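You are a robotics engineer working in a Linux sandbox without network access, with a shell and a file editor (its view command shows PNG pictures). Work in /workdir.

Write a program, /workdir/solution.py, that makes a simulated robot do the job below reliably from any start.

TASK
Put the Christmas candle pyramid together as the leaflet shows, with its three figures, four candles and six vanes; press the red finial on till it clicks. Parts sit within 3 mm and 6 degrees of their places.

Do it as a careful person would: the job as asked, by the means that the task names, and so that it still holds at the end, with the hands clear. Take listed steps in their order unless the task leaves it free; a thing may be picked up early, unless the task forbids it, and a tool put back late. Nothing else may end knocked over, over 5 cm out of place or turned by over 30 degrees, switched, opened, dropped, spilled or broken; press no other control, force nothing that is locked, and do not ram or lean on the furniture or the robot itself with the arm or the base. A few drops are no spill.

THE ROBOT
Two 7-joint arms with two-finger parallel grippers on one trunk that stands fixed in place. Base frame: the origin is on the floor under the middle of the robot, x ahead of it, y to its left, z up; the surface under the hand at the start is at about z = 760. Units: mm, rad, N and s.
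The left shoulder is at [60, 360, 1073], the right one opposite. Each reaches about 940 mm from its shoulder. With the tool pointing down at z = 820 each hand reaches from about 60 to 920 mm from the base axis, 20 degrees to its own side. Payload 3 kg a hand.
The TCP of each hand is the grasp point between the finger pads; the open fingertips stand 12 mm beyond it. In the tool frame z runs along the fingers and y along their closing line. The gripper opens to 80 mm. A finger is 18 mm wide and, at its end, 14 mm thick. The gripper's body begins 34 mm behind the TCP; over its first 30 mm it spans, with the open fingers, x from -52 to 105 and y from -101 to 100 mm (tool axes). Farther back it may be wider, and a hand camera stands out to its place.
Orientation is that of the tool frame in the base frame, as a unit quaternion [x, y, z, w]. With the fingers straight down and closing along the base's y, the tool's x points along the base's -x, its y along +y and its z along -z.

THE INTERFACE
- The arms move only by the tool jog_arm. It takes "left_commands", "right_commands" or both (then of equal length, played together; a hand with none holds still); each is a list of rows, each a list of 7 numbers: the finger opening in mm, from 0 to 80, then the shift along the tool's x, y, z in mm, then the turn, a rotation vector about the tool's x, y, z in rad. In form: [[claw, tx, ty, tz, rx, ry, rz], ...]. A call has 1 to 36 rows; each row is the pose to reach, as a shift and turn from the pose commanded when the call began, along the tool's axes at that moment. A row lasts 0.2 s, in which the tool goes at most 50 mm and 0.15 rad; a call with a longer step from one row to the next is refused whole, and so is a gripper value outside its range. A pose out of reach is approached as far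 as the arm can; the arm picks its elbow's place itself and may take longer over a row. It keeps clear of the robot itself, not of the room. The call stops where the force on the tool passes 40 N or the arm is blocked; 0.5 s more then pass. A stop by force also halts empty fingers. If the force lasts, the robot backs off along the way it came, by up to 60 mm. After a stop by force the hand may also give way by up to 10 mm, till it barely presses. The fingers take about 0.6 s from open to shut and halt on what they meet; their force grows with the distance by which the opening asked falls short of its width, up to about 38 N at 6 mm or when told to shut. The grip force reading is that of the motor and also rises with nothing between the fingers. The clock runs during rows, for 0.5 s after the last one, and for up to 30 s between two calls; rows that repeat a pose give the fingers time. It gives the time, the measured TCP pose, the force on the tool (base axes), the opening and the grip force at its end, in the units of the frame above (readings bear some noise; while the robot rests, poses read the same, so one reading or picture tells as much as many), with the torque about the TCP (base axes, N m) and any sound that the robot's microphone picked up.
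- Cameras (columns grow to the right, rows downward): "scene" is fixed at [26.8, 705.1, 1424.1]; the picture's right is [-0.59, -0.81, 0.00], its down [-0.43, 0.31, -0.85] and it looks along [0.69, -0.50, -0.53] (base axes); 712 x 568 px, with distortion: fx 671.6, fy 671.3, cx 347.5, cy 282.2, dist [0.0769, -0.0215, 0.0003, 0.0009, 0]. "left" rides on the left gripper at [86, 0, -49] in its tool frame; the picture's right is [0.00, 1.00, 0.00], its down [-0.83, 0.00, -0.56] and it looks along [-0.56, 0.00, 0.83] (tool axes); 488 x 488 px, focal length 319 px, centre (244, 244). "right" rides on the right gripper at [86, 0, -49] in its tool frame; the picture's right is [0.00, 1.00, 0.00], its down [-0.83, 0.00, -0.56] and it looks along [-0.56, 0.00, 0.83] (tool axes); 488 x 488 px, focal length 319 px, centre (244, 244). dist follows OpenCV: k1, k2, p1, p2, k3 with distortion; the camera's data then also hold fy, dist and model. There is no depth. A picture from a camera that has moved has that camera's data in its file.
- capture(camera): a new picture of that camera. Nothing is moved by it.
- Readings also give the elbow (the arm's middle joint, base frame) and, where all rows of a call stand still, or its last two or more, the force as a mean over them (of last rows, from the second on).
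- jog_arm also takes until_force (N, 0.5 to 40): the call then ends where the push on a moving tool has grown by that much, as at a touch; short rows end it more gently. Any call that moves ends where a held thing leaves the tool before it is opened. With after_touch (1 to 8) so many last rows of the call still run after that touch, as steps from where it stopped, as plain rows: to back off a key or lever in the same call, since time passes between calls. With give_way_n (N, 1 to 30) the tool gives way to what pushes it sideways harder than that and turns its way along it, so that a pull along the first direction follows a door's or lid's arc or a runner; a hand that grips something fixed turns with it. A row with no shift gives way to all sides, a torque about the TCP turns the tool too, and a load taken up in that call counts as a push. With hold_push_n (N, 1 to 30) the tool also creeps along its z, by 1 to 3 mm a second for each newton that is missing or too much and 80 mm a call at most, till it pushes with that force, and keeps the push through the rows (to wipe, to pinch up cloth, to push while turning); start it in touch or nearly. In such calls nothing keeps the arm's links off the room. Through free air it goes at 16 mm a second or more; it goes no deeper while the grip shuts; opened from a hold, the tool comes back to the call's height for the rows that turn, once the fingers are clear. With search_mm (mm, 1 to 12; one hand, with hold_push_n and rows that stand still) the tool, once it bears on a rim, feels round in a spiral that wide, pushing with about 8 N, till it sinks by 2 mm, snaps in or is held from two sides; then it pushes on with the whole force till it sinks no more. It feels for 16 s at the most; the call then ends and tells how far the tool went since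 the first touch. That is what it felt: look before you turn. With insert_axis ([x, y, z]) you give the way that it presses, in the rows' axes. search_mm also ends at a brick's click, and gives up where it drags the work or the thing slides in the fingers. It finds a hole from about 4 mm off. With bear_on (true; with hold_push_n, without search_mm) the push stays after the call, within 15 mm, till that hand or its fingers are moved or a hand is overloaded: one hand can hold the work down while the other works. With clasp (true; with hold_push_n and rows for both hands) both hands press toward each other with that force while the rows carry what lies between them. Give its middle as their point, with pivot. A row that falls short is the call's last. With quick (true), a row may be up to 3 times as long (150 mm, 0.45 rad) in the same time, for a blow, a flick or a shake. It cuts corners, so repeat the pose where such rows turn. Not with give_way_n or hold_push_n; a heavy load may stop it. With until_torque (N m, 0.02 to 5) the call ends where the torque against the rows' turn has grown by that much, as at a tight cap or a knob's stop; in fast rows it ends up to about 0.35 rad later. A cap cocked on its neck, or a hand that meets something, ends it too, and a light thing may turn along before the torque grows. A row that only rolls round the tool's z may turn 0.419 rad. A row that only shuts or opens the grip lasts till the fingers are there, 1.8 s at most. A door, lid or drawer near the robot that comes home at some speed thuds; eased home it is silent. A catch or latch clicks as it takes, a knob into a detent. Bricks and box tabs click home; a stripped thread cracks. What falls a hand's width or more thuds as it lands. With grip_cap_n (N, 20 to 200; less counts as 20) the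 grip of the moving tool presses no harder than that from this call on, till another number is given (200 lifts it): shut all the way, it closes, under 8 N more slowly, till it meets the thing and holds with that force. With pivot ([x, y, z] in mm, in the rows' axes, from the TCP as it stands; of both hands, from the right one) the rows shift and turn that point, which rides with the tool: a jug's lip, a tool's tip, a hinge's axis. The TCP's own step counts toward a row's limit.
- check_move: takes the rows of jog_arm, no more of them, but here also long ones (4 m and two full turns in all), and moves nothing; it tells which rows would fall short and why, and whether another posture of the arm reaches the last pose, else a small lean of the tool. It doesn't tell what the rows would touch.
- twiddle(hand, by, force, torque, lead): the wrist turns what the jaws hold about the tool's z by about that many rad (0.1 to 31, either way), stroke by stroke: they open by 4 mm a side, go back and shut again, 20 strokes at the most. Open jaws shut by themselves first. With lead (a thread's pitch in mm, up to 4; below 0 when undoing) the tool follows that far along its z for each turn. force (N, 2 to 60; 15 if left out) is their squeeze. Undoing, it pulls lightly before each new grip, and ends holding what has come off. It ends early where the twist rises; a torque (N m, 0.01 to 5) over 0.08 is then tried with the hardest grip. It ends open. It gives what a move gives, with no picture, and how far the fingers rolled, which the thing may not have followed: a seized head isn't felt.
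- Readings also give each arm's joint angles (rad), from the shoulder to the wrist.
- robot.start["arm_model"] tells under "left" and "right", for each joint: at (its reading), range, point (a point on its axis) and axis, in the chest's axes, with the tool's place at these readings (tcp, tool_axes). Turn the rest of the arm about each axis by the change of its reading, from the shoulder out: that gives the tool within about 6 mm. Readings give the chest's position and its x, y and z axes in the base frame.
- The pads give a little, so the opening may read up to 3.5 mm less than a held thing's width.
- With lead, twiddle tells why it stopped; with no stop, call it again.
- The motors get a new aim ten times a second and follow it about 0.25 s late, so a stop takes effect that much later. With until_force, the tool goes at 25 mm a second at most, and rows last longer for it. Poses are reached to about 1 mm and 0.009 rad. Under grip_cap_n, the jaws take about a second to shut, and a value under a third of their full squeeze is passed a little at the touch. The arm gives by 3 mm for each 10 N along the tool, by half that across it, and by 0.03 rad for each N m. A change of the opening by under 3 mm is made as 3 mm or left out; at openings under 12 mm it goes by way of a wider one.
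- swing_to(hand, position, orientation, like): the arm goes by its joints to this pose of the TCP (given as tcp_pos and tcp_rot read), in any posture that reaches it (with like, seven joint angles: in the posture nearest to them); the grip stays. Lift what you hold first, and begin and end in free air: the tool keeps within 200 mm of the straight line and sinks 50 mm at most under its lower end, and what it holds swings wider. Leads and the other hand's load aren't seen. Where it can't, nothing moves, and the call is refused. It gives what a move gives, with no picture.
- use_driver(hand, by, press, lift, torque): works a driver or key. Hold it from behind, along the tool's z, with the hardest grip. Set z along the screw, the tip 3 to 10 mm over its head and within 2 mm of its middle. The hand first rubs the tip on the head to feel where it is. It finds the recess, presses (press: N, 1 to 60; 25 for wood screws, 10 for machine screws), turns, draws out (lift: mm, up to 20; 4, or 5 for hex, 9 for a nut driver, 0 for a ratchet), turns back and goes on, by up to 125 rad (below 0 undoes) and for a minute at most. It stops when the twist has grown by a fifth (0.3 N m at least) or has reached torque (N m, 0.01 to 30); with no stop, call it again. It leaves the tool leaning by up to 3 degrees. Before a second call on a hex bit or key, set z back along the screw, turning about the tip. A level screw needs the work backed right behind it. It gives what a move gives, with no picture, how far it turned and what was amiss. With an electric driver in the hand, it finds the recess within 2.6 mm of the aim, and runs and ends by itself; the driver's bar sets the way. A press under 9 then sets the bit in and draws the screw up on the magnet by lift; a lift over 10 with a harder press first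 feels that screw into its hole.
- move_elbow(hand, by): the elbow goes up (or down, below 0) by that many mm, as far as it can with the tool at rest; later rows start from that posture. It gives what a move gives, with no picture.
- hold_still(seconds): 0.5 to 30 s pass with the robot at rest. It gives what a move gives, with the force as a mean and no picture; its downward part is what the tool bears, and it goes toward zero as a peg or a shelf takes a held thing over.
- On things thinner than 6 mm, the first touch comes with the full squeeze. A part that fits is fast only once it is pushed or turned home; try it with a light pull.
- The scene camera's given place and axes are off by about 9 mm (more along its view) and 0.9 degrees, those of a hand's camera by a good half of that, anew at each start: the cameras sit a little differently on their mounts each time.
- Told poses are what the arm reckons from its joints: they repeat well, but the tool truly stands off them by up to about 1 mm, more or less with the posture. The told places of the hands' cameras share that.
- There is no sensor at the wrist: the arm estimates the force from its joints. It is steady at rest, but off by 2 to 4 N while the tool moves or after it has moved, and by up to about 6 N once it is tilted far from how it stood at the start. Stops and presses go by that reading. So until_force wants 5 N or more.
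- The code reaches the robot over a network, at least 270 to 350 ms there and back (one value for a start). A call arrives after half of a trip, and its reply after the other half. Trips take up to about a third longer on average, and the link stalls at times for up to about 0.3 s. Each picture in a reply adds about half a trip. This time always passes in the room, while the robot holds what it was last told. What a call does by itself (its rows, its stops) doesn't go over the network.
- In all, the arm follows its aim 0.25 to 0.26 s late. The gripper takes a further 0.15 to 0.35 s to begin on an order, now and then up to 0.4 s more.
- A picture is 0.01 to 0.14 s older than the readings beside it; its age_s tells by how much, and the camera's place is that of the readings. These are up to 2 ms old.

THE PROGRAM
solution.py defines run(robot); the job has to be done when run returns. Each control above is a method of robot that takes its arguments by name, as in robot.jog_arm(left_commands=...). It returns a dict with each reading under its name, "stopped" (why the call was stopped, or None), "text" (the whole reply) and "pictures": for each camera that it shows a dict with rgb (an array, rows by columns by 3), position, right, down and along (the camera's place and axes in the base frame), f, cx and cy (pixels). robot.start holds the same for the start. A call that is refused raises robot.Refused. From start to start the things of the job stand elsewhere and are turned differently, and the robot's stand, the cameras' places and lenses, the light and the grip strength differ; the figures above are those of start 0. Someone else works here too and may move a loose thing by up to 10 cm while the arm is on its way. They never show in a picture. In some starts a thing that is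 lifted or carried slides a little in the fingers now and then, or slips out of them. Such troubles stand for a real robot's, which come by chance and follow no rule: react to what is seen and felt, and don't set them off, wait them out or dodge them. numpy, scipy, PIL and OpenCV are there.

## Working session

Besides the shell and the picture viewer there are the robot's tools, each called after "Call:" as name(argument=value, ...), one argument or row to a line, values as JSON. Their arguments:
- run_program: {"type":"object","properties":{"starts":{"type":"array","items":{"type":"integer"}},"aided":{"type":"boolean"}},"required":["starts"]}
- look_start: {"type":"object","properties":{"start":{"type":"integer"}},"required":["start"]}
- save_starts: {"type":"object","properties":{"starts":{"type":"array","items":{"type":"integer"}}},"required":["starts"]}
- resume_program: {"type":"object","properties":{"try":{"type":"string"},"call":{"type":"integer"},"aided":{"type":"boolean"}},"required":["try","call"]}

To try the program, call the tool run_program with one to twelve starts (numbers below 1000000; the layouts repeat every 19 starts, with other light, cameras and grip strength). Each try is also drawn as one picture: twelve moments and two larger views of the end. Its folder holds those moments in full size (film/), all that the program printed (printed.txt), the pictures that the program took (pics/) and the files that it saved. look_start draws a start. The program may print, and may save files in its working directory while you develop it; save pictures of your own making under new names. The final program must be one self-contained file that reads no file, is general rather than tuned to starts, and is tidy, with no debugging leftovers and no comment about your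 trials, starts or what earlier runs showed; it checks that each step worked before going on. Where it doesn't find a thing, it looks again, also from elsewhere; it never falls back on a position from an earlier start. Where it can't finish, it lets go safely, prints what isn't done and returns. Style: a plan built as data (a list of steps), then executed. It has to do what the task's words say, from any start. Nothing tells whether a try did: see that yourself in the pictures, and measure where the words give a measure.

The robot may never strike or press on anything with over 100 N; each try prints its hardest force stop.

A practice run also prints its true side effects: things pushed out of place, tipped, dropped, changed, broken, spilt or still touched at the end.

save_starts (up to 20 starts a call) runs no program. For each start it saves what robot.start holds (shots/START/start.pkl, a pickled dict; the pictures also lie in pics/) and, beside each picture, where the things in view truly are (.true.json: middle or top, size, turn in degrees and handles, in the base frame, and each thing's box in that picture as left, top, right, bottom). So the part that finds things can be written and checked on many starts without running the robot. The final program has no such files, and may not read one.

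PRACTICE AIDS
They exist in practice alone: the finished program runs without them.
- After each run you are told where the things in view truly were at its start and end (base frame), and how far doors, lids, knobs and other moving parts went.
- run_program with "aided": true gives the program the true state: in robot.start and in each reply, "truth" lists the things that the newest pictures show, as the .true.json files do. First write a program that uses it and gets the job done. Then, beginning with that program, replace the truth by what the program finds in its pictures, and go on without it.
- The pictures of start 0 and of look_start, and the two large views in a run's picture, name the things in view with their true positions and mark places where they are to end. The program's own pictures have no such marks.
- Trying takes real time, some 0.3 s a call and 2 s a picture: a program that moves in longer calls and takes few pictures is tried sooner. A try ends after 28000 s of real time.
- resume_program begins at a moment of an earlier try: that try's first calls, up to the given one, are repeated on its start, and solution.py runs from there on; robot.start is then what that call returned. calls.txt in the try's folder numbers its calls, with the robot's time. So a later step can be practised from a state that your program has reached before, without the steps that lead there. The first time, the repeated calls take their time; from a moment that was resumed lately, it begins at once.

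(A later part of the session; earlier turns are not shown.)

```bash
cd /workdir && cat src/c_parts.py src/d_find.py
```

```text
# ---------------------------------------------------------------- the kit, each part upright in its own frame

TABLE = 760.0
LOOSE = (2, 2, 0.6, 1.5, 1.5, 3)


class Kind:
    """A sort of thing: its shape, the colours at some of its points, how it can rest, and how it can be gripped.

    likenesses are the turns that leave it looking the same, and spins those that it may have in its seat; heights
    are those over the table at which it may rest, and lays the ways in which it stays put when it is set down."""

    def __init__(self, name, shape, marks, rests=(np.eye(4),), spins=(np.eye(4),), grips=(), heights=(0, 10),
                 border=(), likenesses=None, lays=(np.eye(4),)):
        self.name, self.shape, self.spins, self.grips, self.heights = name, shape, list(spins), list(grips), heights
        self.likenesses, self.round = likenesses or self.spins, len(spins) >= len(ROUND)
        self.marks = [(colour, np.array(points, float).reshape(-1, 3)) for colour, points in marks]
        self.rests, self.lays = ([shift(0, 0, -apply(pose, shape._prepare().corners)[:, 2].min()) @ pose for pose in poses]
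                                 for poses in (rests, lays))
        self.border = border
        self.colours = {colour for colours, _ in marks for colour in colours.split()}


class Grip:
    """The tool's pose in a part's frame, the part's width between the pads, and how much the grip is disliked.

    Pads that meet a part askew have to span more than that width; settled is the pose once they have squared it up."""

    def __init__(self, pose, width, cost=0.0, span=None, settled=None):
        self.pose, self.width, self.cost, self.span = pose, width, cost, span or width
        self.settled = pose if settled is None else settled


def pinches(frame, width, tilts, cost=0.0, turns=(0,), offsets=(0,)):
    """Grips that close along the frame's y, with the pads' middle at its origin or short of it by an offset."""
    return [Grip(frame @ turn('z', yaw) @ turn('y', 180 + tilt) @ shift(0, 0, -3.5 - offset), width,
                 cost + abs(tilt) / 60 + offset / 4) for yaw in turns for tilt in tilts for offset in offsets]


class Thing:
    """A thing of some kind, on its parent (another thing or a hand) or else loose in the room.

    Pictures may correct its pose by its slack, along and about the axes of its pivot. Its misses are the tool poses
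    at which gripping it has failed."""

    def __init__(self, kind, pose):
        self.kind, self.shape, self.misses = kind, kind.shape._prepare(), []
        self.put(None, pose)

    def put(self, parent, pose, pivot=None, slack=LOOSE):
        pivot = shift(*apply(pose, self.shape.middle)) if pivot is None else pivot
        self.parent, self.slack = parent, slack
        self.play, self.rest = Guess(inv(parent.pose) @ pivot if parent else pivot), Guess(inv(pivot) @ pose)

    @property
    def chain(self):
        return (self.parent.chain if self.parent else []) + [self.play, self.rest]

    @property
    def pose(self):
        return chained(self.chain)

    @property
    def middle(self):
        return apply(self.pose, self.shape.middle)


def plate(outline, low, high):
    """A flat piece of which only the upper rim shows well."""
    return Shape([], prism(outline, low, high).solids) + hole(outline, high)


def mirrored(half):
    return np.array([(x, -y) for x, y in half] + half[::-1], float)


def ring_of(count, radius, first=0.0, z=0.0):
    return [pose[:3, 3] for pose in around(count, radius, first, z)]


def axis_points(*heights):
    return [(0, 0, z) for z in heights]


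UPRIGHT, LYING, UPTURNED = np.eye(4), turn('y', 90), turn('x', 180)
ON_EDGE = [turn('y', -8) @ turn('x', roll) for roll in (90, -90)]
ROUND = around(36, 0)
SLIGHT, STEEP = range(-40, 41, 10), range(-90, 91, 10)

CUPS = around(4, 93.5, 45, 19)
PILLAR_HOLES = around(2, 78, 0, 18)
RECESSES = around(3, 40, -90, 11)
SLOTS = around(6, 30, 0, 17)
BLADE, FLAT = shift(0, 0, 11.6) @ turn('x', 30), turn('x', 90) @ turn('y', 90)
FOOT = lathe([(13, 0), (13, 8)], 24)
PILLAR_HALF = [(3.8, 0), (5, 1.2), (5, 11), (10, 11), (10, 22), (6.6, 27), (7.8, 36), (7.8, 62), (7, 72)]
BEAR_SIDE = np.array([(-13.2, 8), (-7.5, 8), (-6.3, 15), (2.3, 15), (3.2, 8), (8.3, 8), (9, 19.5), (16.5, 21.3),
                      (17.5, 23.5), (11.5, 31), (3.8, 32), (-10.5, 31), (-15, 27), (-15.8, 18.5)])
BEAR_BODY = Shape(prism(BEAR_SIDE, -6, 6).edges, [prism(BEAR_SIDE[piece], -6, 6).solids[0] for piece in (
    [0, 1, 2, 13], [3, 4, 5, 6], [2, 3, 6, 9, 10, 11, 12, 13], [6, 7, 8, 9])])
BOARD = turn('y', 27.8)

MAT = Kind('mat', plate(rectangle(269.6, 319.8, 16.2), 0, 10),
           [('grey', at_height(np.vstack([rectangle(250, 300), rectangle(258, 120), rectangle(100, 308)]), 10))],
           spins=around(2, 0), heights=(0,))
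LEAFLET = Kind('leaflet', box(0, 3, -210.5, 210.5, 0, 297).at(BOARD),
               [('grey white', apply(BOARD, [(0, y, 7) for y in (0, -205, -100, 100, 205)]
                                    + [(0, y, z) for y in (-206, 206) for z in (50, 100)]))], heights=(0,),
               border=[(-6, y, 0) for y in (-150, -75, 0, 75, 150)] + [(2, y, 5) for y in (-222, 222)])
PIN_RACK = Kind('pin rack', prism(rectangle(30.3, 304), 0, 13.5),
                [('pale', [(x, y, 13.5) for x in (-11, 11) for y in range(-148, 149, 37)])],
                spins=around(2, 0), heights=(10,))
VANE_RACK = Kind('vane rack', prism(rectangle(28, 301), 0, 15.5),
                 [('brown', [(x, y, 15.5) for x in (-10, 10) for y in (-146, -102, -51, 0, 51, 102, 146)])],
                 spins=around(2, 0), heights=(10,))
BASE = Kind('base', plate(circle(115, 96), 0, 18) + hole(circle(5.3), 0).copies(PILLAR_HOLES)
            + lathe([(16.1, 18), (16.1, 22), (7.3, 22), (6.3, 21), (6.3, 18)])
            + lathe([(16.9, -1), (16.9, 0), (10.5, 0), (10.5, 14), (8.6, 14), (7.4, 12.8), (7.4, 0)]).copies(CUPS),
            [('brass', ring_of(4, 11, 0, 21)), ('brass', ring_of(4, 105, 45, 21) + ring_of(4, 82, 45, 21)),
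             ('dark', ring_of(2, 78, 0, 18))], spins=around(2, 0), heights=(0,))
TURNTABLE = Kind('turntable', lathe([(60.1, 0), (60.1, 11)], 64) + hole(circle(13.45), 0).copies(RECESSES)
                 + lathe([(11.5, 11), (11.5, 30), (7.4, 30), (6.4, 29), (6.4, 11)]) + hole(circle(6.4), 0, -1),
                 [('dark', axis_points(29)), ('white', ring_of(12, 56, 0, 11))], likenesses=around(3, 0),
                 grips=pinches(shift(0, 0, 22), 23, SLIGHT, turns=range(0, 360, 15)))
SPINDLE = Kind('spindle', lathe([(4.8, 0), (6, 1.2), (6, 172), (4, 172), (4, 207), (3, 208)], 24),
               [('brass', axis_points(100, 20, 45, 70, 130, 165, 185, 204))], [UPRIGHT, LYING], ROUND,
               pinches(shift(0, 0, 183), 8, SLIGHT) + pinches(shift(0, 0, 155), 12, STEEP)
               + pinches(shift(0, 0, 100), 12, STEEP, 0.5), lays=[LYING])
SPRUCE = Kind('spruce', FOOT + lathe([(14.1, 13), (9.7, 29), (12.1, 29), (7, 44), (9.1, 44), (0.7, 66)], 24),
              [('green', axis_points(32, 46, 58) + ring_of(4, 9, 0, 19))], [UPRIGHT, turn('y', 92)], ROUND,
              pinches(shift(0, 0, 32), 23.5, STEEP) + pinches(shift(0, 0, 17.5), 27.5, STEEP, 0.5))
BEAR = Kind('bear', FOOT + BEAR_BODY.at(turn('x', 90)),
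            [('brown', [(x, 0, z) for x, z in ((-3, 22), (-10, 26), (6, 26), (14, 24))]),
             ('brown table', [(x, 0, 29) for x in (0, -10, 9)]),
             ('pale', [(x, y, 6) for x in (0, -5, 5) for y in (-10, 10)]),
             ('pale', [(x, y, 6) for x in (0, -5, 5) for y in (-10, 10)])],
            [UPRIGHT, turn('x', 105), turn('x', -105)],
            grips=pinches(shift(-2, 0, 23), 12, STEEP, turns=(0, 180))
            + pinches(shift(0.9, 0, 24), 33.2, range(-60, 61, 10), 1.0, turns=(90, 270))
            + pinches(shift(0, 0, 3) @ turn('z', 90), 26, range(60, 301, 15), 0.5, turns=(0, 180)))
PILLAR = Kind('pillar', lathe(PILLAR_HALF + [(9, 76)] + [(radius, 152 - z) for radius, z in PILLAR_HALF[::-1]], 24),
              [('pale', axis_points(76, 18, 45, 105, 135, 148))], [UPRIGHT, LYING],
              ROUND + [spin @ shift(0, 0, 152) @ UPTURNED for spin in ROUND],
              pinches(shift(0, 0, 135.5), 20, SLIGHT) + pinches(shift(0, 0, 103), 15.5, STEEP),
              heights=(0, 13), lays=[LYING])
BEAM = Kind('beam', prism(rectangle(188.5, 28, 12), 0, 12) + sum(
    (hole(circle(6.6), z, facing) + hole(circle(5.4), z, facing).copies(around(2, 78))
     for z, facing in ((12, 1), (0, -1))), Shape()),
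    [('dark', [(x, 0, 12) for x in (0, -78, 78)]),
     ('brown', [(x, y, 12) for x in (-88, -55, -20, 20, 55, 88) for y in (-8, 8)])],
    spins=around(2, 0) + [spin @ shift(0, 0, 12) @ UPTURNED for spin in around(2, 0)], heights=(0, 5, 10),
    grips=sum((pinches(shift(x, 0, 11), 28, SLIGHT, abs(x) / 50) for x in range(-60, 61, 15)), []))
CANDLE = Kind('candle', lathe([(7, 0), (7, 68), (2, 75)], 24) + Shape([], box(-1, 1, -1, 1, 75, 83).solids),
              [('red', axis_points(40, 17, 28, 55, 70))], [UPRIGHT, LYING], ROUND,
              pinches(shift(0, 0, 58), 14, STEEP, offsets=(0, 4)) + pinches(shift(0, 0, 34), 14, STEEP, 0.5)
              + pinches(shift(0, 0, 64), 14, (-80, 80), 1.0, turns=(0, 2.5, 5, 7.5), offsets=(5.3,)),
              lays=[UPRIGHT, LYING])
HUB = Kind('hub', lathe([(42.1, 0), (42.1, 17)], 48) + lathe([(10, 17), (10, 26)]) + hole(circle(4.2), 26)
           + hole(circle(4.2), 0, -1) + hole(rectangle(12.4, 6.5), 0).copies(SLOTS),
           [('dark', ring_of(6, 30, 0, 17)), ('brown', ring_of(6, 37, 30, 17) + ring_of(6, 18, 0, 17))],
           spins=around(6, 0), heights=(0, 5, 10),
           grips=pinches(shift(0, 0, 28), 20, SLIGHT, turns=range(0, 60, 15))
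           + pinches(shift(30, 0, 8.5) @ FLAT, 17, (-30, 0, 30), 2.0, turns=(0, 180)))
VANE = Kind('vane', box(-7.7, 10.8, -5.95, 5.95, 0, 18.1) + box(-5.85, 5.85, -2.9, 2.9, -14.7, 0)
            + prism(mirrored([(10.8, 5.5), (63.5, 18.4), (69.5, 18.15), (74.5, 14.4), (78.4, 9.5), (81.4, 3)]),
                    -0.95, 0.95).at(BLADE),
            [('pale', [(1.5, 0, 12), (-5, 0, 15), (-4, 0, 3), (0, 0, -11)]),
             ('pale', apply(BLADE, [(25, 0, 0), (45, -9, 0), (45, 9, 0), (65, -13, 0), (65, 13, 0), (77, 0, 0)]))],
            [UPRIGHT] + ON_EDGE + [turn('x', 160), turn('x', -30)],
            grips=pinches(shift(0.5, 0, 11.5), 11.9, STEEP, turns=(0, 180))
            + pinches(shift(5, 0, 12), 11.9, SLIGHT, 0.3, (0, 180))
            + sum((pinches(shift(0, 0, 1.7) @ turn('x', roll), 32.8, range(-50, 51, 10), turns=(0, 180),
                           offsets=(3.5, 5.5)) for roll in (90, -90)), [])
            + pinches(BLADE @ shift(48) @ FLAT, 1.9, (0,), turns=(0, 180))
            + pinches(BLADE @ shift(58) @ FLAT, 1.9, range(-120, 121, 15), 0.5, (0, 180)), lays=ON_EDGE)
FINIAL = Kind('finial', lathe([(9.45, 0), (9.45, 20), (4.5, 28), (1, 36)], 24) + hole(circle(4), 0, -1),
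              [('red', axis_points(12, 22, 30) + ring_of(4, 6, 0, 4))],
              [LYING, turn('y', 60), turn('y', 112), UPRIGHT], ROUND,
              pinches(shift(0, 0, 18), 18.9, range(-60, 61, 10), offsets=(0, 3.5))
              + sum((pinches(shift(0, 0, z) @ turn('y', side), 18.9, range(-50, 51, 10), 0.5, offsets=(1.5,))
                     for z in (-2, 8) for side in (90, -90)), []), lays=[UPRIGHT, LYING])
# ---------------------------------------------------------------- finding things

SHADES = [  # the colour; log(red / green), log(blue / green) and log(green); their spreads
    ('table', (0.38, -0.42, 4.35), (0.04, 0.08, 0.25)), ('table', (0.31, -0.27, 4.55), (0.04, 0.07, 0.2)),
    ('table', (0.22, -0.13, 4.8), (0.05, 0.07, 0.2)),
    ('grey', (0.07, -0.06, 4.45), (0.045, 0.045, 0.35)), ('white', (-0.04, 0.04, 5.2), (0.04, 0.04, 0.3)),
    ('brown', (0.48, -0.34, 3.95), (0.06, 0.08, 0.3)), ('brown', (0.41, -0.24, 4.35), (0.05, 0.05, 0.22)),
    ('brown', (0.33, -0.14, 4.47), (0.05, 0.05, 0.2)),
    ('pale', (0.21, -0.35, 4.5), (0.045, 0.06, 0.3)), ('pale', (0.16, -0.27, 5.0), (0.04, 0.05, 0.22)),
    ('pale', (0.12, -0.19, 5.27), (0.04, 0.05, 0.16)),
    ('brass', (0.30, -1.0, 4.3), (0.10, 0.28, 0.45)), ('dark', (0.50, -0.35, 2.5), (0.30, 0.30, 0.5)),
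    ('red', (1.15, -0.05, 3.65), (0.32, 0.12, 0.5)), ('green', (-0.60, -0.40, 4.45), (0.18, 0.12, 0.5))]
CELL = 2.0
FACING = turn('z', -90)
SURE, LIKELY, DOUBTFUL = 0.7, 0.55, 0.35


def log_colours(rgb):
    logs = np.log(rgb + 4)
    return np.stack([logs[..., 0] - logs[..., 1], logs[..., 2] - logs[..., 1], logs[..., 1]], -1)


@functools.lru_cache(maxsize=48)
def colour_maps(picture):
    """For each colour, how likely each pixel has it (0 to 255). Dark is what is darker than all round it."""
    features = log_colours(picture.rgb) - np.float32(picture.cast)
    odds = np.stack([-0.5 * (((features - np.float32(mean)) / np.float32(spread)) ** 2).sum(-1)
                     - np.float32(np.log(np.prod(spread))) for _, mean, spread in SHADES])
    odds = np.exp(odds - odds.max(0))
    odds *= 255 / odds.sum(0)
    names = np.array([name for name, _, _ in SHADES])
    maps = {name: odds[names == name].sum(0) for name in set(names)}
    sunk = cv2.morphologyEx(np.log(picture.rgb[..., 0] + 8), cv2.MORPH_BLACKHAT, np.ones((27, 27), np.uint8))
    maps['dark'] = np.clip((sunk - 0.25) / 0.4, 0, 1) * 255
    return {name: layer.astype(np.uint8) for name, layer in maps.items()}


def outline_mask(picture, things):
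    """Where the things, each a shape and its chain, show in the picture."""
    mask = np.zeros(picture.rgb.shape[:2], np.uint8)
    for shape, chain in things:
        view = inv(picture.pose) @ chained(chain)
        for solid in shape.solids:
            seen = apply(view, solid)
            if seen[:, 2].max() > 20:
                pixels = np.clip(picture.pixels(np.c_[seen[:, :2], np.maximum(seen[:, 2], 5)]), -2e4, 2e4)
                cv2.fillConvexPoly(mask, cv2.convexHull(np.round(pixels).astype(np.int32)), 1)
    return cv2.dilate(mask, np.ones((3, 3), np.uint8))


class Evidence:
    """What several pictures say of the colour at points in space, leaving out what known things account for."""

    def __init__(self, pictures, known, low, high):
        self.known, self.low, self.maps, self.layers = known, np.array(low, float), {}, {}
        self.size = np.ceil((np.array(high) - low) / CELL).astype(int)
        spots = np.dstack(np.meshgrid(*[self.low[k] + CELL * np.arange(self.size[k]) for k in (0, 1)], TABLE + 10))
        weights = {}
        for picture in pictures:
            seen = apply(inv(picture.pose), spots)
            weights[picture] = np.float32((seen[..., 2] > 30) * np.minimum(1, 330 / np.linalg.norm(seen, axis=-1)) ** 4)
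            weights[picture][~picture.inside(picture.pixels(seen), -150)] = 0
        self.weights = {picture: weight for picture, weight in weights.items() if (weight > 0.3).mean() > 0.02}

    def told(self, picture, colours):
        """The picture's odds for the colours, and where it has a say."""
        if (picture, colours) not in self.maps:
            alike = [(thing.shape, thing.chain) for thing in self.known if thing.kind.colours & set(colours.split())]
            clear = 1 - outline_mask(picture, picture.hands + alike)
            self.maps[picture, colours] = np.dstack([sum(map(colour_maps(picture).get, colours.split())) * clear, 255 * clear])
        return self.maps[picture, colours]

    def layer(self, colours, level):
        """The evidence for the colours over a level plane."""
        if (colours, level) not in self.layers:
            total = np.zeros((*self.size[::-1], 2), np.float32)
            for picture, weight in self.weights.items():
                plane = inv(picture.pose)[:3] @ [[CELL, 0, self.low[0]], [0, CELL, self.low[1]],
                                                 [0, 0, TABLE + 3.0 * level], [0, 0, 1]]
                lens = np.array([[picture.focal, 0, picture.centre[0]], [0, picture.focal, picture.centre[1]], [0, 0, 1]])
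                total += weight[..., None] * cv2.warpPerspective(self.told(picture, colours), lens @ plane, tuple(self.size),
                                                                 flags=cv2.INTER_LINEAR | cv2.WARP_INVERSE_MAP)
            self.layers[colours, level] = (total[..., 0] + 5) / (total[..., 1] + 25)
        return self.layers[colours, level]

    def at(self, colours, spots, offset):
        """The evidence at a point's offset from each of the spots, which are (x, y)."""
        cells = np.clip(np.round((spots + offset[:2] - self.low) / CELL).astype(int), 0, self.size - 1)
        return self.layer(colours, round((offset[2] - TABLE) / 3))[cells[:, 1], cells[:, 0]]

    def score(self, groups, pose, spots):
        """How well the groups of points agree with the pictures, with the pose moved to each of the spots."""
        means = [np.mean([self.at(colours, spots, point) for point in apply(pose, points)], axis=0)
                 for colours, points in groups]
        return np.mean(means[:-1], axis=0) - 0.7 * means[-1]


@functools.lru_cache(maxsize=None)
def template(kind, which):
    """A kind's marks for one of its rests, and last the points round it that should differ in colour."""
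    rest, (colours, inner) = kind.rests[which], kind.marks[-1]
    if kind.border:
        return kind.marks + [(colours, np.array(kind.border, float))]
    inner, skin = apply(rest, inner), cKDTree(apply(rest, kind.shape.skin(max(2, kind.shape._prepare().radius / 40)))[:, :2])
    outer = []
    for point, way in itertools.product(inner, circle(1, 4)):
        steps = point[:2] + np.arange(2, 24)[:, None] * way
        outside = steps[skin.query(steps)[0] > 4.5]
        outer += [np.r_[step, point[2]] for step in outside[:1]]
    outer = np.array(outer or [inner.mean(0) + (2 * kind.shape.radius, 0, 0)])
    return kind.marks + [(colours, apply(inv(rest), outer[::len(outer) // 24 + 1]))]


def apart(kind, a, b):
    """How far two poses of a kind are from being the same, in mm at its corners."""
    corners = kind.shape._prepare().corners[::len(kind.shape.corners) // 12 + 1]
    moved = np.einsum('sij,pj->spi', (b @ np.array(kind.likenesses))[:, :3], np.c_[corners, np.ones(len(corners))])
    return np.linalg.norm(moved - apply(a, corners), axis=2).max(1).min()


def proposals(kind, evidence, heights, most):
    """The poses at which the colours suit the kind best, at most so many for each of its rests."""
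    found = []
    for which, height in itertools.product(range(len(kind.rests)), heights):
        groups, rest = template(kind, which), shift(0, 0, TABLE + height) @ kind.rests[which]
        anchor = apply(rest, groups[0][1][0])
        rest = shift(*-anchor[:2]) @ rest
        layer = evidence.layer(groups[0][0], round((anchor[2] - TABLE) / 3))
        stride = 1 + int(np.sqrt((layer > 0.25).sum() / 8000))
        spots = evidence.low + CELL * stride * np.argwhere(layer[::stride, ::stride] > 0.25)[:, ::-1]
        if not len(spots):
            continue
        repeats = sum(spin[2, 2] > 0 for spin in kind.likenesses) if rest[2, 2] > 0.99 else 1
        step = min(15.0, 180 / kind.shape.radius + 1)
        for yaw in np.arange(0, 360 / repeats - 1e-6, step):
            scores = evidence.score(groups, turn('z', yaw) @ rest, spots)
            for _ in range(8):
                best = scores.argmax()
                if scores[best] < 0.25:
                    break
                found.append((scores[best], which, shift(*spots[best]) @ turn('z', yaw) @ rest))
                scores[np.linalg.norm(spots - spots[best], axis=1) < 14] = 0
    chosen = []
    for _, which, pose in sorted(found, key=lambda item: -item[0]):
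        middle = apply(pose, kind.shape.middle)
        rivals = [other for rest, spot, other in chosen if rest == which and np.linalg.norm(spot - middle) < 30]
        if (len(rivals) < (8 if kind is TURNTABLE else 4) and sum(rest == which for rest, _, _ in chosen) < most
                and all(apart(kind, pose, other) > 8 for other in rivals)):
            chosen.append((which, middle, pose))
    return [(which, pose) for which, _, pose in chosen]


def match(shape, chain, pictures, reaches=(6, 5, 4, 3, 2, 1.5), most=120):
    """Fits the free guesses of a shape's chain to the pictures that show it best; gives the share that matches."""
    counts = [len(visible_edges(picture, shape, chain, 1000)[0]) for picture in pictures]
    best = [pictures[k] for k in np.argsort(counts)[::-1][:5] if counts[k] > 8]
    shares, counts = fit([(picture, shape, chain) for picture in best], reaches, most)
    return (shares @ counts) / (counts.sum() + 10)


def grounded(kind, pose):
    """Takes out the error in height of a thing that rests on the table or a mat; what isn't a part lies level too."""
    if not kind.grips:
        return shift(*pose[:2, 3], TABLE + kind.heights[0]) @ turn('z', yaw_of(pose)) @ kind.rests[0]
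    lowest = apply(pose, kind.shape.corners)[:, 2].min() - TABLE
    error = min((lowest - height for height in kind.heights if height != 5), key=abs)
    return shift(0, 0, -error) @ pose if abs(error) < 3.5 else pose


def settle(kind, pose, pictures):
    """Fits a thing first as resting level, then as free to lean; gives its pose and the share that matches."""
    middle = shift(*apply(pose, kind.shape.middle))
    chain = [Guess(middle, (8, 8, 2, 3, 3, 12)), Guess(inv(middle) @ pose)]
    share = match(kind.shape, chain, pictures, (7, 6, 5, 4))
    if share > 0.08:
        chain[0].trust((4, 8) if kind.grips else (4, 4, 1, 0.3, 0.3, 3))
        share = match(kind.shape, chain, pictures, (4, 3, 2, 1.5))
    return grounded(kind, chained(chain)), share


def overlap(a, b):
    return np.linalg.norm(a.middle - b.middle) < min(30, a.shape.radius)


def candidates(kind, pictures, known, low, high, count=1, heights=None):
    """The likeliest new things of a kind between two corners (x, y), best first, each with its score."""
    margin = 2 * kind.shape.radius
    evidence = Evidence(pictures, known, np.subtract(low, margin), np.add(high, margin))
    found = []
    for which, pose in proposals(kind, evidence, heights or kind.heights, 6 + 2 * count):
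        pose, share = settle(kind, pose, pictures)
        thing = Thing(kind, min((pose @ spin for spin in kind.likenesses), key=lambda pose: angle_between(pose, FACING)))
        thing.score = share + 0.5 * evidence.score(template(kind, which), pose, np.zeros((1, 2)))[0]
        if (thing.middle[:2] > low).all() and (thing.middle[:2] < high).all():
            found.append(thing)
    chosen = []
    for thing in sorted(found, key=lambda thing: -thing.score):
        if not any(overlap(thing, other) for other in chosen + [other for other in known if other.kind is kind]):
            chosen.append(thing)
    return chosen
```

```bash
cd /workdir && cat src/e_arm.py src/f_room.py
```

```text
# ---------------------------------------------------------------- an arm: its joints, its hand and its camera

SHOULDER = np.array([60.0, -360.0, 1073.0])
LOWEST = np.array([-2.862, -1.728, -2.862, 0.105, -2.862, -0.576, -3.648])
HIGHEST = np.array([2.862, 1.728, 2.862, 3.037, 2.862, 3.124, 2.077])
STRETCHED = 719.0
DOWN = turn('y', 180)
CAMERA = shift(86, 0, -49) @ turn('y', -34.17) @ turn('z', 90)


def mirror(side):
    """The left arm is reckoned as the mirror image of the right one."""
    return np.array([1, -1 if side == 'left' else 1, 1, 1.0])


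def links(side, joints):
    """The tool's pose at these joint angles, and balls round the arm (their centres and radii)."""
    q, flip = np.degrees(joints), mirror(side)
    elbow = shift(*SHOULDER) @ turn('z', q[0]) @ turn('y', q[1]) @ turn('z', q[2]) @ shift(82.5, 0, 316)
    wrist = elbow @ turn('y', q[3]) @ shift(-82.5, 0, 384) @ turn('z', q[4])
    flange = wrist @ turn('y', q[5]) @ shift(-88)
    balls = [(elbow, (0, -35, 0), 75), (elbow, (0, 35, 0), 75), (wrist, (0, 0, -290), 65), (wrist, (0, 0, -200), 70),
             (wrist, (0, -55, -110), 55), (wrist, (0, 55, -110), 55), (wrist, (0, -65, 0), 62), (wrist, (0, 65, 0), 62),
             (wrist, (0, 0, 0), 62), (flange, (30, 0, 0), 55), (flange, (0, 0, -15), 55), (flange, (0, 0, 35), 50)]
    centres = np.array([apply(pose, point) for pose, point, _ in balls]) * flip[:3]
    return (flange @ shift(0, 0, 207) @ turn('z', q[6])) * np.outer(flip, flip), centres, np.array([b[2] for b in balls])


def within_reach(side, tools):
    """A first, rough check of many tool poses at once."""
    flange = tools[:, :3, 3] - 207 * tools[:, :3, 2] - SHOULDER * mirror(side)[:3]
    along = (flange * tools[:, :3, 2]).sum(1)
    return np.hypot(along, np.sqrt((flange ** 2).sum(1) - along ** 2) - 88) < STRETCHED - 5


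def postures(side, tools, near=None, samples=72):
    """For each tool pose the easiest joint angles, or those nearest to the given ones, and their cost (inf if none)."""
    if np.size(tools) > 16 * 1000:
        return tuple(map(np.concatenate, zip(*(postures(side, half, near, samples) for half in np.array_split(tools, 2)))))
    tools = np.reshape(tools, (-1, 1, 4, 4)) * np.outer(mirror(side), mirror(side))
    rolls = np.linspace(LOWEST[6], HIGHEST[6], samples) if near is None else near[6] + np.linspace(-0.9, 0.9, 121)
    q7, branch = np.tile(rolls, 2), np.repeat([1.0, -1.0], len(rolls))

    def mix(angle, a, b):
        return np.cos(angle)[..., None] * a + np.sin(angle)[..., None] * b

    def dot(a, b):
        return (a * b).sum(-1)

    x7, y7, z6, tcp = (tools[..., :3, k] for k in range(4))
    x6, y6 = mix(q7, x7, -y7), mix(q7, y7, x7)
    wrist = tcp - 207 * z6 + 88 * x6 - SHOULDER
    span, upper, lower = np.linalg.norm(wrist, axis=-1), np.hypot(82.5, 316), np.hypot(82.5, 384)
    with np.errstate(invalid='ignore', divide='ignore'):
        q4 = (np.arccos((span ** 2 - upper ** 2 - lower ** 2) / (2 * upper * lower))
              + np.arctan2(82.5, 316) + np.arctan2(82.5, 384))
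        across, onward = -82.5 + 82.5 * np.cos(q4) - 316 * np.sin(q4), 384 + 82.5 * np.sin(q4) + 316 * np.cos(q4)
        a, b = dot(wrist, z6), -dot(wrist, x6)
        q6 = np.arctan2(b, a) + branch * np.arccos(onward / np.hypot(a, b))
        z4 = mix(q6, z6, -x6)
        x4 = (wrist - onward[..., None] * z4) / across[..., None]
        y4, x3, z3 = np.cross(z4, x4), mix(q4, x4, z4), mix(q4, z4, -x4)
        q1, q2 = np.arctan2(z3[..., 1], z3[..., 0]), np.arccos(np.clip(z3[..., 2], -1, 1))
        q3, back = np.arctan2(y4[..., 2], -x3[..., 2]), np.abs(q1) > np.pi / 2
        joints = np.stack([q1 - back * np.pi * np.sign(q1), np.where(back, -q2, q2), q3 - back * np.pi * np.sign(q3), q4,
                           np.arctan2(-dot(y6, x4), dot(y6, y4)), q6, q7 + 0 * q6], -1)
        spare = np.minimum(joints - LOWEST, HIGHEST - joints)
        elbow = SHOULDER + 316 * z3 + 82.5 * x3
        cost = ((0.12 / spare).sum(-1) + 12 / (STRETCHED - span) + 0.25 * joints[..., 2] ** 2
                + np.maximum(1150 - elbow[..., 2], 0) / 150 + np.maximum(elbow[..., 1] + 260, 0) / 80)
        cost = np.where((spare > 0.1).all(-1) & (span < STRETCHED - 5), cost, np.inf)
    rank = cost if near is None else np.where(np.isfinite(cost), 30 * ((joints - near) ** 2).sum(-1) + cost, np.inf)
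    rows, best = np.arange(len(cost)), rank.argmin(1)
    return joints[rows, best], cost[rows, best]


def finger():
    """A finger whose pad's face lies at y = 0; only the edges of its tip are matched with pictures."""
    tip = np.vstack([rectangle(17.7, 34.2, 3.9)[:14] + (0, -5.1), [(-8.85, -5.1), (8.85, -5.1)]])
    pad = prism(tip, -14.1, 0).at(turn('x', 90))
    shank = [(x, y, z) for x in (-10.5, 10.5) for y, z in ((5, -5), (15, -5), (10, -22), (26, -22), (10, -35), (26, -35))]
    return Shape([], pad.solids + [shank]), prism(tip, -9.2, 0).at(turn('x', 90))


FINGER, PAD = finger()
PALM = Shape([], loft([at_height(rectangle(*size, 9), z)
                       for size, z in (((62, 196), -100), ((47, 204), -72), ((40, 202), -34))]).solids)
FITTINGS = Shape([], (box(-52, -20, -15, 15, -82, -43) + box(-30, 30, -88, 88, -160, -100)
                      + box(-13, 13, -13, 13, -13, 13).at(shift(91, 0, -65) @ turn('y', -34))
                      + lathe([(45, -170), (45, -100)], 16)).solids
                 + [[(x, y, z + dz) for x, z in ((20, -94), (88, -68)) for dz in (-5, 5) for y in (-5, 5)]])
KNUCKLES = np.array([(x, y, z) for x, z in ((-20, -34), (20, -34), (-31, -100), (31, -100)) for y in (-100, -35, 35, 100)]
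                    + [(-52, 0, -43), (-52, 0, -82), (109, 0, -68), (95, 0, -47), (-45, 0, -170), (45, 0, -170)], float)


def finger_poses(opening):
    return [turn('z', angle) @ shift(0, opening / 2) for angle in (0, 180)]


@functools.lru_cache(maxsize=None)
def hand_shape(opening):
    return FINGER.copies(finger_poses(opening)) + PALM + FITTINGS


@functools.lru_cache(maxsize=None)
def hand_points(opening, coarse=False):
    """Points over the hand, and the distance that each has to keep from things."""
    fingers = np.vstack([apply(pose, FINGER.skin(8 if coarse else 3.5)) for pose in finger_poses(opening)])
    palm = np.vstack([shape.skin(16 if coarse else 8) for shape in (PALM, FITTINGS)])
    return np.vstack([fingers, palm]), np.r_[np.where(fingers[:, 2] > -6, 0.6, 1.5), np.full(len(palm), 2.8)]


class Trouble(Exception):
    """A step did not go as it should."""


class Lost(Trouble):
    """A thing is not where it was thought to be."""

    def __init__(self, thing):
        super().__init__(f'the {thing.kind.name} is not where it was')
        self.thing = thing


class Arm:
    """One arm. What it holds has it as its parent.

    told is the tool's pose as the arm reckons it, and aim what it was last asked for in that reckoning. The true
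    pose differs by a lasting bias and by the error that pictures have shown since the last swing."""

    def __init__(self, robot, side):
        self.robot, self.side = robot, side
        self.mount, self.bias, self.cast = Guess(CAMERA), Guess(np.eye(4)), np.zeros(3)
        self.opening, self.held = 80.0, None
        self.note(robot.start, np.eye(4))
        self.aim, self.lag, self.offsets = self.told, np.eye(4), []

    @property
    def pose(self):
        return chained(self.chain)

    @property
    def error(self):
        return self.chain[0].pose @ inv(self.told)

    def reckoned(self, pose):
        return self.lag @ inv(self.error) @ pose @ inv(self.bias.pose)

    def note(self, reply, error):
        def read(name):
            return np.array(reply[f'{self.side}_{name}'], float)

        self.told = pose_of(Rotation.from_quat(read('tcp_rot')).as_matrix(), read('tcp_pos'))
        self.chain, self.reply = [Guess(error @ self.told), self.bias], reply
        self.joints, self.force, self.width = read('joint angles'), read('force'), float(read('grip_width'))

    def call(self, control, **arguments):
        try:
            return getattr(self.robot, control)(**arguments)
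        except self.robot.Refused as refusal:
            raise Trouble(f'{control} was refused: {refusal}') from refusal

    def jog(self, aims, **options):
        """Runs through the aims, one a row; tells whether it was stopped on the way."""
        for first in range(0, len(aims), 36):
            part = aims[first:first + 36]
            rows = [[float(self.opening)] + to_vector(inv(self.aim) @ aim).tolist() for aim in part]
            self.note(self.call('jog_arm', **{f'{self.side}_commands': rows}, **options), self.error)
            self.aim = part[-1]
            if self.reply['stopped'] or distance(self.aim, self.told) > 12:
                self.aim = self.told
                self.check_load()
                return True
        return False

    def check_load(self):
        if self.held and 'left the tool' in str(self.reply['stopped']):
            raise Lost(self.held)

    def go(self, *legs, opening=None, **options):
        """Sets the opening, then goes straight along legs, each a pose and the mm a row; tells whether it was stopped."""
        aims = [self.aim] * (1 if opening in (None, self.opening) else 2)
        self.opening = self.opening if opening is None else opening
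        for pose, step in legs:
            start = aims[-1]
            whole = to_vector(inv(start) @ self.reckoned(pose))
            count = int(max(np.linalg.norm(whole[:3]) / step, np.linalg.norm(whole[3:]) / min(0.12, step / 100))) + 1
            aims += [start @ from_vector(whole * k / count) for k in range(1, count + 1)]
        return self.jog(aims[1:], **options)

    def line(self, *legs, **options):
        """Goes along a way on which it should meet nothing."""
        if self.go(*legs, **options):
            raise Trouble(f'the {self.side} hand was stopped: {self.reply["stopped"]}')

    def swing(self, joints, pose):
        tool, self.lag = pose @ inv(self.bias.pose), np.eye(4)
        self.note(self.call('swing_to', hand=self.side, position=tool[:3, 3].tolist(), like=joints.tolist(),
                            orientation=Rotation.from_matrix(tool[:3, :3]).as_quat().tolist()), np.eye(4))
        self.aim = tool if distance(tool, self.told) < 5 else self.told
        self.check_load()
        if self.aim is not tool or self.reply['stopped']:
            raise Trouble(f'the {self.side} arm did not arrive: {self.reply["stopped"]}')

    def picture(self):
        """Takes a picture, which also tells the tool's pose more finely than the readings do."""
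        data, error = self.call('capture', camera=self.side)['pictures'][self.side], self.error
        axes = Rotation.from_matrix(np.c_[data['right'], data['down'], data['along']]).as_matrix()
        camera = pose_of(axes, data['position'])
        self.offsets.append((inv(self.told @ CAMERA) @ camera)[2, 3])
        self.told = camera @ inv(CAMERA @ shift(0, 0, np.mean(self.offsets[:8])))
        self.chain[0].pose = error @ self.told
        return Picture(data, self.chain + [self.mount], cast=self.cast)


# ---------------------------------------------------------------- getting about without touching anything

MARGIN = 22.0
TABLE_TOP = box(530, 1500, -900, 900, TABLE - 60, TABLE)
BEYOND = box(1040, 1500, -900, 900, TABLE, TABLE + 320)
UNSEEN = box(530, 1500, -900, 900, TABLE, TABLE + 100) + box(810, 1500, -900, 900, TABLE, TABLE + 230)
VIEW_GRID = np.array(list(itertools.product(range(0, 360, 15), (10, 22, 34, 46, 58, 72), (135, 160, 190, 230, 280, 350, 450),
                                            (0, -35, 35, -75, 75, -125, 125, 180))), float)
VIEWS = np.array([turn('z', azimuth) @ turn('y', -elevation) @ shift(span) @ turn('y', -90) @ turn('z', roll - 90)
                  for azimuth, elevation, span, roll in VIEW_GRID])


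@functools.lru_cache(maxsize=None)
def ball(radius):
    rings = [at_height(circle(radius * np.cos(angle), 10), radius * np.sin(angle)) for angle in np.linspace(-1.3, 1.3, 6)]
    return Shape([], [np.vstack(rings)])


def arm_bodies(side, joints, tool, opening):
    """An arm as shapes and their poses."""
    _, centres, radii = links(side, joints)
    return [(hand_shape(round(opening)), tool)] + [(ball(radius), shift(*centre)) for centre, radius in zip(centres, radii)]


class Space:
    """Bodies to keep clear of, each a shape and its pose."""

    def __init__(self, bodies):
        self.bodies = [(shape._prepare(), pose) for shape, pose in bodies]
        poses = np.array([pose for _, pose in self.bodies])
        middles = np.einsum('bij,bj->bi', poses[:, :3], [np.r_[shape.middle, 1] for shape, _ in self.bodies])
        halves = np.einsum('bij,bj->bi', np.abs(poses[:, :3, :3]), [shape.high - shape.middle for shape, _ in self.bodies])
        self.low, self.high, self.backs = middles - halves, middles + halves, np.linalg.inv(poses)

    def gap(self, points, keep=0.0, reach=MARGIN + 8):
        """The least room between the bodies and balls of radius keep round the points, up to the reach."""
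        bound = reach + np.max(keep)
        near = ((self.low < points.max(0) + bound) & (self.high > points.min(0) - bound)).all(1)
        return min([reach] + [(self.bodies[k][0].gap(apply(self.backs[k], points), bound) - keep).min()
                              for k in np.flatnonzero(near)])

    def screen(self, tools, opening, margin):
        """A first, rough check of many tool poses at once: which may keep the margin?"""
        if len(tools) > 10000:
            return np.concatenate([self.screen(half, opening, margin) for half in np.array_split(tools, 2)])
        probes = np.vstack([KNUCKLES] + [(0, side * (opening / 2 + 8), 10) for side in (-1, 1) if opening])
        points = (tools[:, :3] @ np.c_[probes, np.ones(len(probes))].T).transpose(1, 0, 2)
        lows, highs, passed = points.min(2).T - margin, points.max(2).T + margin, np.ones(len(tools), bool)
        for (shape, _), back, low, high in zip(self.bodies, self.backs, self.low, self.high):
            near = passed & ((low < highs) & (high > lows)).all(1)
            gaps = shape.gap(apply(back, points[:, near].reshape(3, -1).T), margin)
            passed[near] = gaps.reshape(-1, len(probes)).min(1) >= margin
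        return passed

    def hand_gap(self, tool, opening, coarse=False, reach=MARGIN + 8):
        points, keep = hand_points(round(opening), coarse)
        return self.gap(apply(tool, points), keep, reach)

    def arm_gap(self, side, joints):
        return self.gap(*links(side, joints)[1:])

    def lets_pass(self, side, joints, opening, load=None, margin=MARGIN):
        """Is the arm in free air, with the points of its load in the tool's frame?"""
        tool, centres, radii = links(side, joints)
        return (self.gap(centres, radii, margin) > margin / 2 and self.hand_gap(tool, opening, True, margin) >= margin
                and (load is None or self.gap(apply(tool, load), 0.0, margin) >= margin))

    def hides(self, eye, points):
        hidden = np.zeros(len(points), bool)
        for (shape, _), back in zip(self.bodies, self.backs):
            hidden |= shape.hides(apply(back, eye), apply(back, points), 0.0)
        return hidden


def way_out(space, side, tool, joints, opening, load=None, least=0.0):
    """The end of a straight way from a tight place into free air, as the tool's pose and the joint angles."""
    back = unit((SHOULDER * mirror(side)[:3] - tool[:3, 3]) * (1, 1, 0))
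    headings = [-tool[:3, 2], UP, unit(UP + back), back, unit(UP - tool[:3, 2])]
    for heading in headings if load is None else [UP] + headings[2:] + headings[:1]:
        gone = 0.0
        while gone < 200:
            pose = shift(*gone * heading) @ tool
            gap = min(space.hand_gap(pose, opening), MARGIN + 8 if load is None else space.gap(apply(pose, load)))
            if gap < 0 < gone:
                break
            if gap > MARGIN + 4 and gone >= least:
                (after,), (cost,) = postures(side, pose, joints)
                if cost == np.inf or np.abs(after - joints).max() > 0.8:
                    break
                if space.lets_pass(side, after, opening, load):
                    return pose, after
            gone += np.clip(gap, 4, 12)
    return None


def route(space, side, start, goal, opening, load, margin):
    """Joint angles to swing through, in free air all the way; None if there are none."""

    def clear(a, b):
        ends = [links(side, q)[0][:3, 3] for q in (a, b)]
        count = int(np.abs(b - a) @ (30, 30, 20, 20, 10, 12, 5)) + 2
        for share in sorted(np.linspace(0, 1, count + 1)[1:-1], key=lambda share: (share * 7.3) % 1):
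            joints = a + share * (b - a)
            tcp = links(side, joints)[0][:3, 3]
            if (tcp[2] < min(ends[0][2], ends[1][2]) - 40 or np.linalg.norm(tcp - np.dot((1 - share, share), ends)) > 180
                    or not space.lets_pass(side, joints, opening, load, margin)):
                return False
        return True

    nodes = [start, goal]
    for joints in (start, goal, (start + goal) / 2):
        moves = [shift(-back, 0, up) for back, up in ((0, 70), (70, 0), (70, 110), (160, 40), (150, 190))]
        found, costs = postures(side, np.array(moves) @ links(side, joints)[0], joints)
        nodes += list(found[costs < np.inf])
    nodes += list(postures(side, [shift(x, y * mirror(side)[1], z) @ DOWN for x, y, z in (
        (560, -380, 1100), (560, -100, 1120), (420, -250, 1050))])[0])
    nodes = nodes[:2] + [joints for joints in nodes[2:] if space.lets_pass(side, joints, opening, load)]
    queue, reached = [(0.0, 0.0, (0,))], set()
    while queue:
        _, spent, path = heapq.heappop(queue)
        if path[-1] in reached or len(path) > 1 and not clear(nodes[path[-2]], nodes[path[-1]]):
            continue
        if path[-1] == 1:
            return [nodes[k] for k in path[1:]]
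        reached.add(path[-1])
        for k in set(range(len(nodes))) - reached:
            cost = spent + 1 + np.linalg.norm(nodes[k] - nodes[path[-1]])
            heapq.heappush(queue, (cost + (k != 1) + np.linalg.norm(nodes[k] - goal), cost, path + (k,)))
    return None


class Bench:
    """The two arms and the things that they know of."""

    def __init__(self, robot):
        self.arms = [Arm(robot, 'left'), Arm(robot, 'right')]
        self.things, self.fixed = [], [TABLE_TOP, BEYOND, UNSEEN]

    def other(self, arm):
        return self.arms[arm is self.arms[0]]

    def all_of(self, kind):
        return [thing for thing in self.things if thing.kind is kind]

    def bodies(self, but=()):
        """What stands on the table, as shapes and their poses."""
        return [(shape, np.eye(4)) for shape in self.fixed] + [
            (thing.shape, thing.pose) for thing in self.things if thing.parent not in self.arms and thing not in but]

    def space(self, arm, but=()):
        """All that is in an arm's way, the other arm and its load included."""
        other = self.other(arm)
        load = [(other.held.shape, other.held.pose)] if other.held and other.held not in but else []
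        return Space(self.bodies(but) + load + arm_bodies(other.side, other.joints, other.pose, other.width))

    def load(self, arm):
        return arm.held and apply(inv(arm.pose) @ arm.held.pose, arm.held.shape.skin(6))

    def clear_off(self, arm):
        """Brings a hand that is close to something into free air."""
        space, load = self.space(arm), self.load(arm)
        if not space.lets_pass(arm.side, arm.joints, arm.width, load, MARGIN - 6):
            way = way_out(space, arm.side, arm.pose, arm.joints, arm.width, load)
            arm.line((way[0] if way else shift(*-15 * arm.pose[:3, 2] + 25 * UP) @ arm.pose, 5), until_force=14)

    def park(self, arm):
        tool = shift(500, -440 * mirror(arm.side)[1], 1080) @ DOWN
        if distance(tool, arm.pose) > 20:
            self.travel(arm, tool, postures(arm.side, tool)[0][0], insist=False)

    def travel(self, arm, tool, joints, insist=True):
        """Swings to a pose in free air; if it insists, the other arm makes room where that is needed."""
        self.clear_off(arm)
        space, load = self.space(arm), self.load(arm)
        path = space.lets_pass(arm.side, joints, arm.width, load, MARGIN - 4) and route(
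            space, arm.side, arm.joints, joints, arm.width, load, MARGIN - 6)
        if path:
            for via in path[:-1]:
                arm.swing(via, links(arm.side, via)[0])
            arm.swing(joints, tool)
        elif insist:
            self.park(self.other(arm))
            self.travel(arm, tool, joints, insist=False)
        else:
            raise Trouble(f'the {arm.side} arm has no free way')

    def look(self, arm):
        """Takes a picture and notes what is in it."""
        picture, other = arm.picture(), self.other(arm)
        picture.hands = [(FINGER, each.chain + [Guess(pose)]) for each in self.arms for pose in finger_poses(each.width)]
        picture.hands += [(PALM, arm.chain), (PALM, other.chain), (FITTINGS, other.chain)] + [
            (shape, [Guess(pose)]) for shape, pose in arm_bodies(other.side, other.joints, other.pose, other.width)[1:]
            if picture.inside(picture.project(pose[:3, 3]), -150)]
        picture.covers = [(thing.shape, thing.chain) for thing in self.things]
        return picture

    def watch(self, arm, points, span, earlier=(), keep_off=(), but=(), elevation=45.0):
        """Brings a camera to where it sees the points well, from about so far and from another side than earlier cameras.

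        It stays clear of the bodies in keep_off as well; the things in but don't count as being in its sight's way."""
        points = np.reshape(points, (-1, 3))
        target = points.mean(0)
        cameras = np.r_[[arm.pose @ arm.mount.pose], shift(*target) @ VIEWS]
        rays = cameras[:, :3, 3] - target
        spans, rays = np.linalg.norm(rays, axis=1), unit(rays)
        dislike = (3 * np.abs(np.log(spans / span)) + np.abs(np.degrees(np.arcsin(rays[:, 2])) - elevation) / 40
                   + np.maximum(0, 0.93 + (rays * cameras[:, :3, 2]).sum(1)) * 40
                   + sum(2.5 * (rays @ unit(camera[:3, 3] - target)) ** 4 for camera in earlier))
        space, sight = Space(self.space(arm).bodies + list(keep_off)), Space(
            self.space(arm, but).bodies[len(self.fixed):] + list(keep_off[:1]))
        tools = cameras @ inv(arm.mount.pose)
        order = np.flatnonzero(within_reach(arm.side, tools) & space.screen(tools, arm.width, MARGIN + 3))
        order = order[np.argsort(dislike[order])[:2000]]
        joints, effort = postures(arm.side, tools[order], samples=36)
        joints[order == 0], effort[order == 0] = arm.joints, 0.0
        costs = dislike[order] + 0.5 * effort + 0.12 * np.linalg.norm(joints - arm.joints, axis=1)
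        found = []
        for k in np.argsort(costs)[:400]:
            if costs[k] == np.inf or len(found) > 3 and costs[k] > min(found)[0]:
                break
            if space.lets_pass(arm.side, joints[k], arm.width, self.load(arm)):
                camera, tool = cameras[order[k]], tools[order[k]]
                seen = apply(inv(camera), points)
                hidden = (sight.hides(camera[:3, 3], points) | (np.abs(seen[:, :2]).max(1) > 0.72 * seen[:, 2])
                          | hand_shape(round(arm.width)).hides(CAMERA[:3, 3], apply(inv(tool), points), 2))
                found.append((costs[k] + 5 * hidden.mean(), k))
        for _, k in sorted(found)[:5]:
            if order[k] == 0:
                return
            if route(self.space(arm), arm.side, arm.joints, joints[k], arm.width, self.load(arm), MARGIN - 6):
                return self.travel(arm, tools[order[k]], joints[k], insist=False)
        raise Trouble(f'the {arm.side} camera finds no place to look from')

    def look_round(self, arm, points, span, count, but=(), elevation=50.0):
        pictures = []
        for _ in range(count):
            self.watch(arm, points, span, [picture.pose for picture in pictures], but=but, elevation=elevation)
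            pictures.append(self.look(arm))
        return pictures
```

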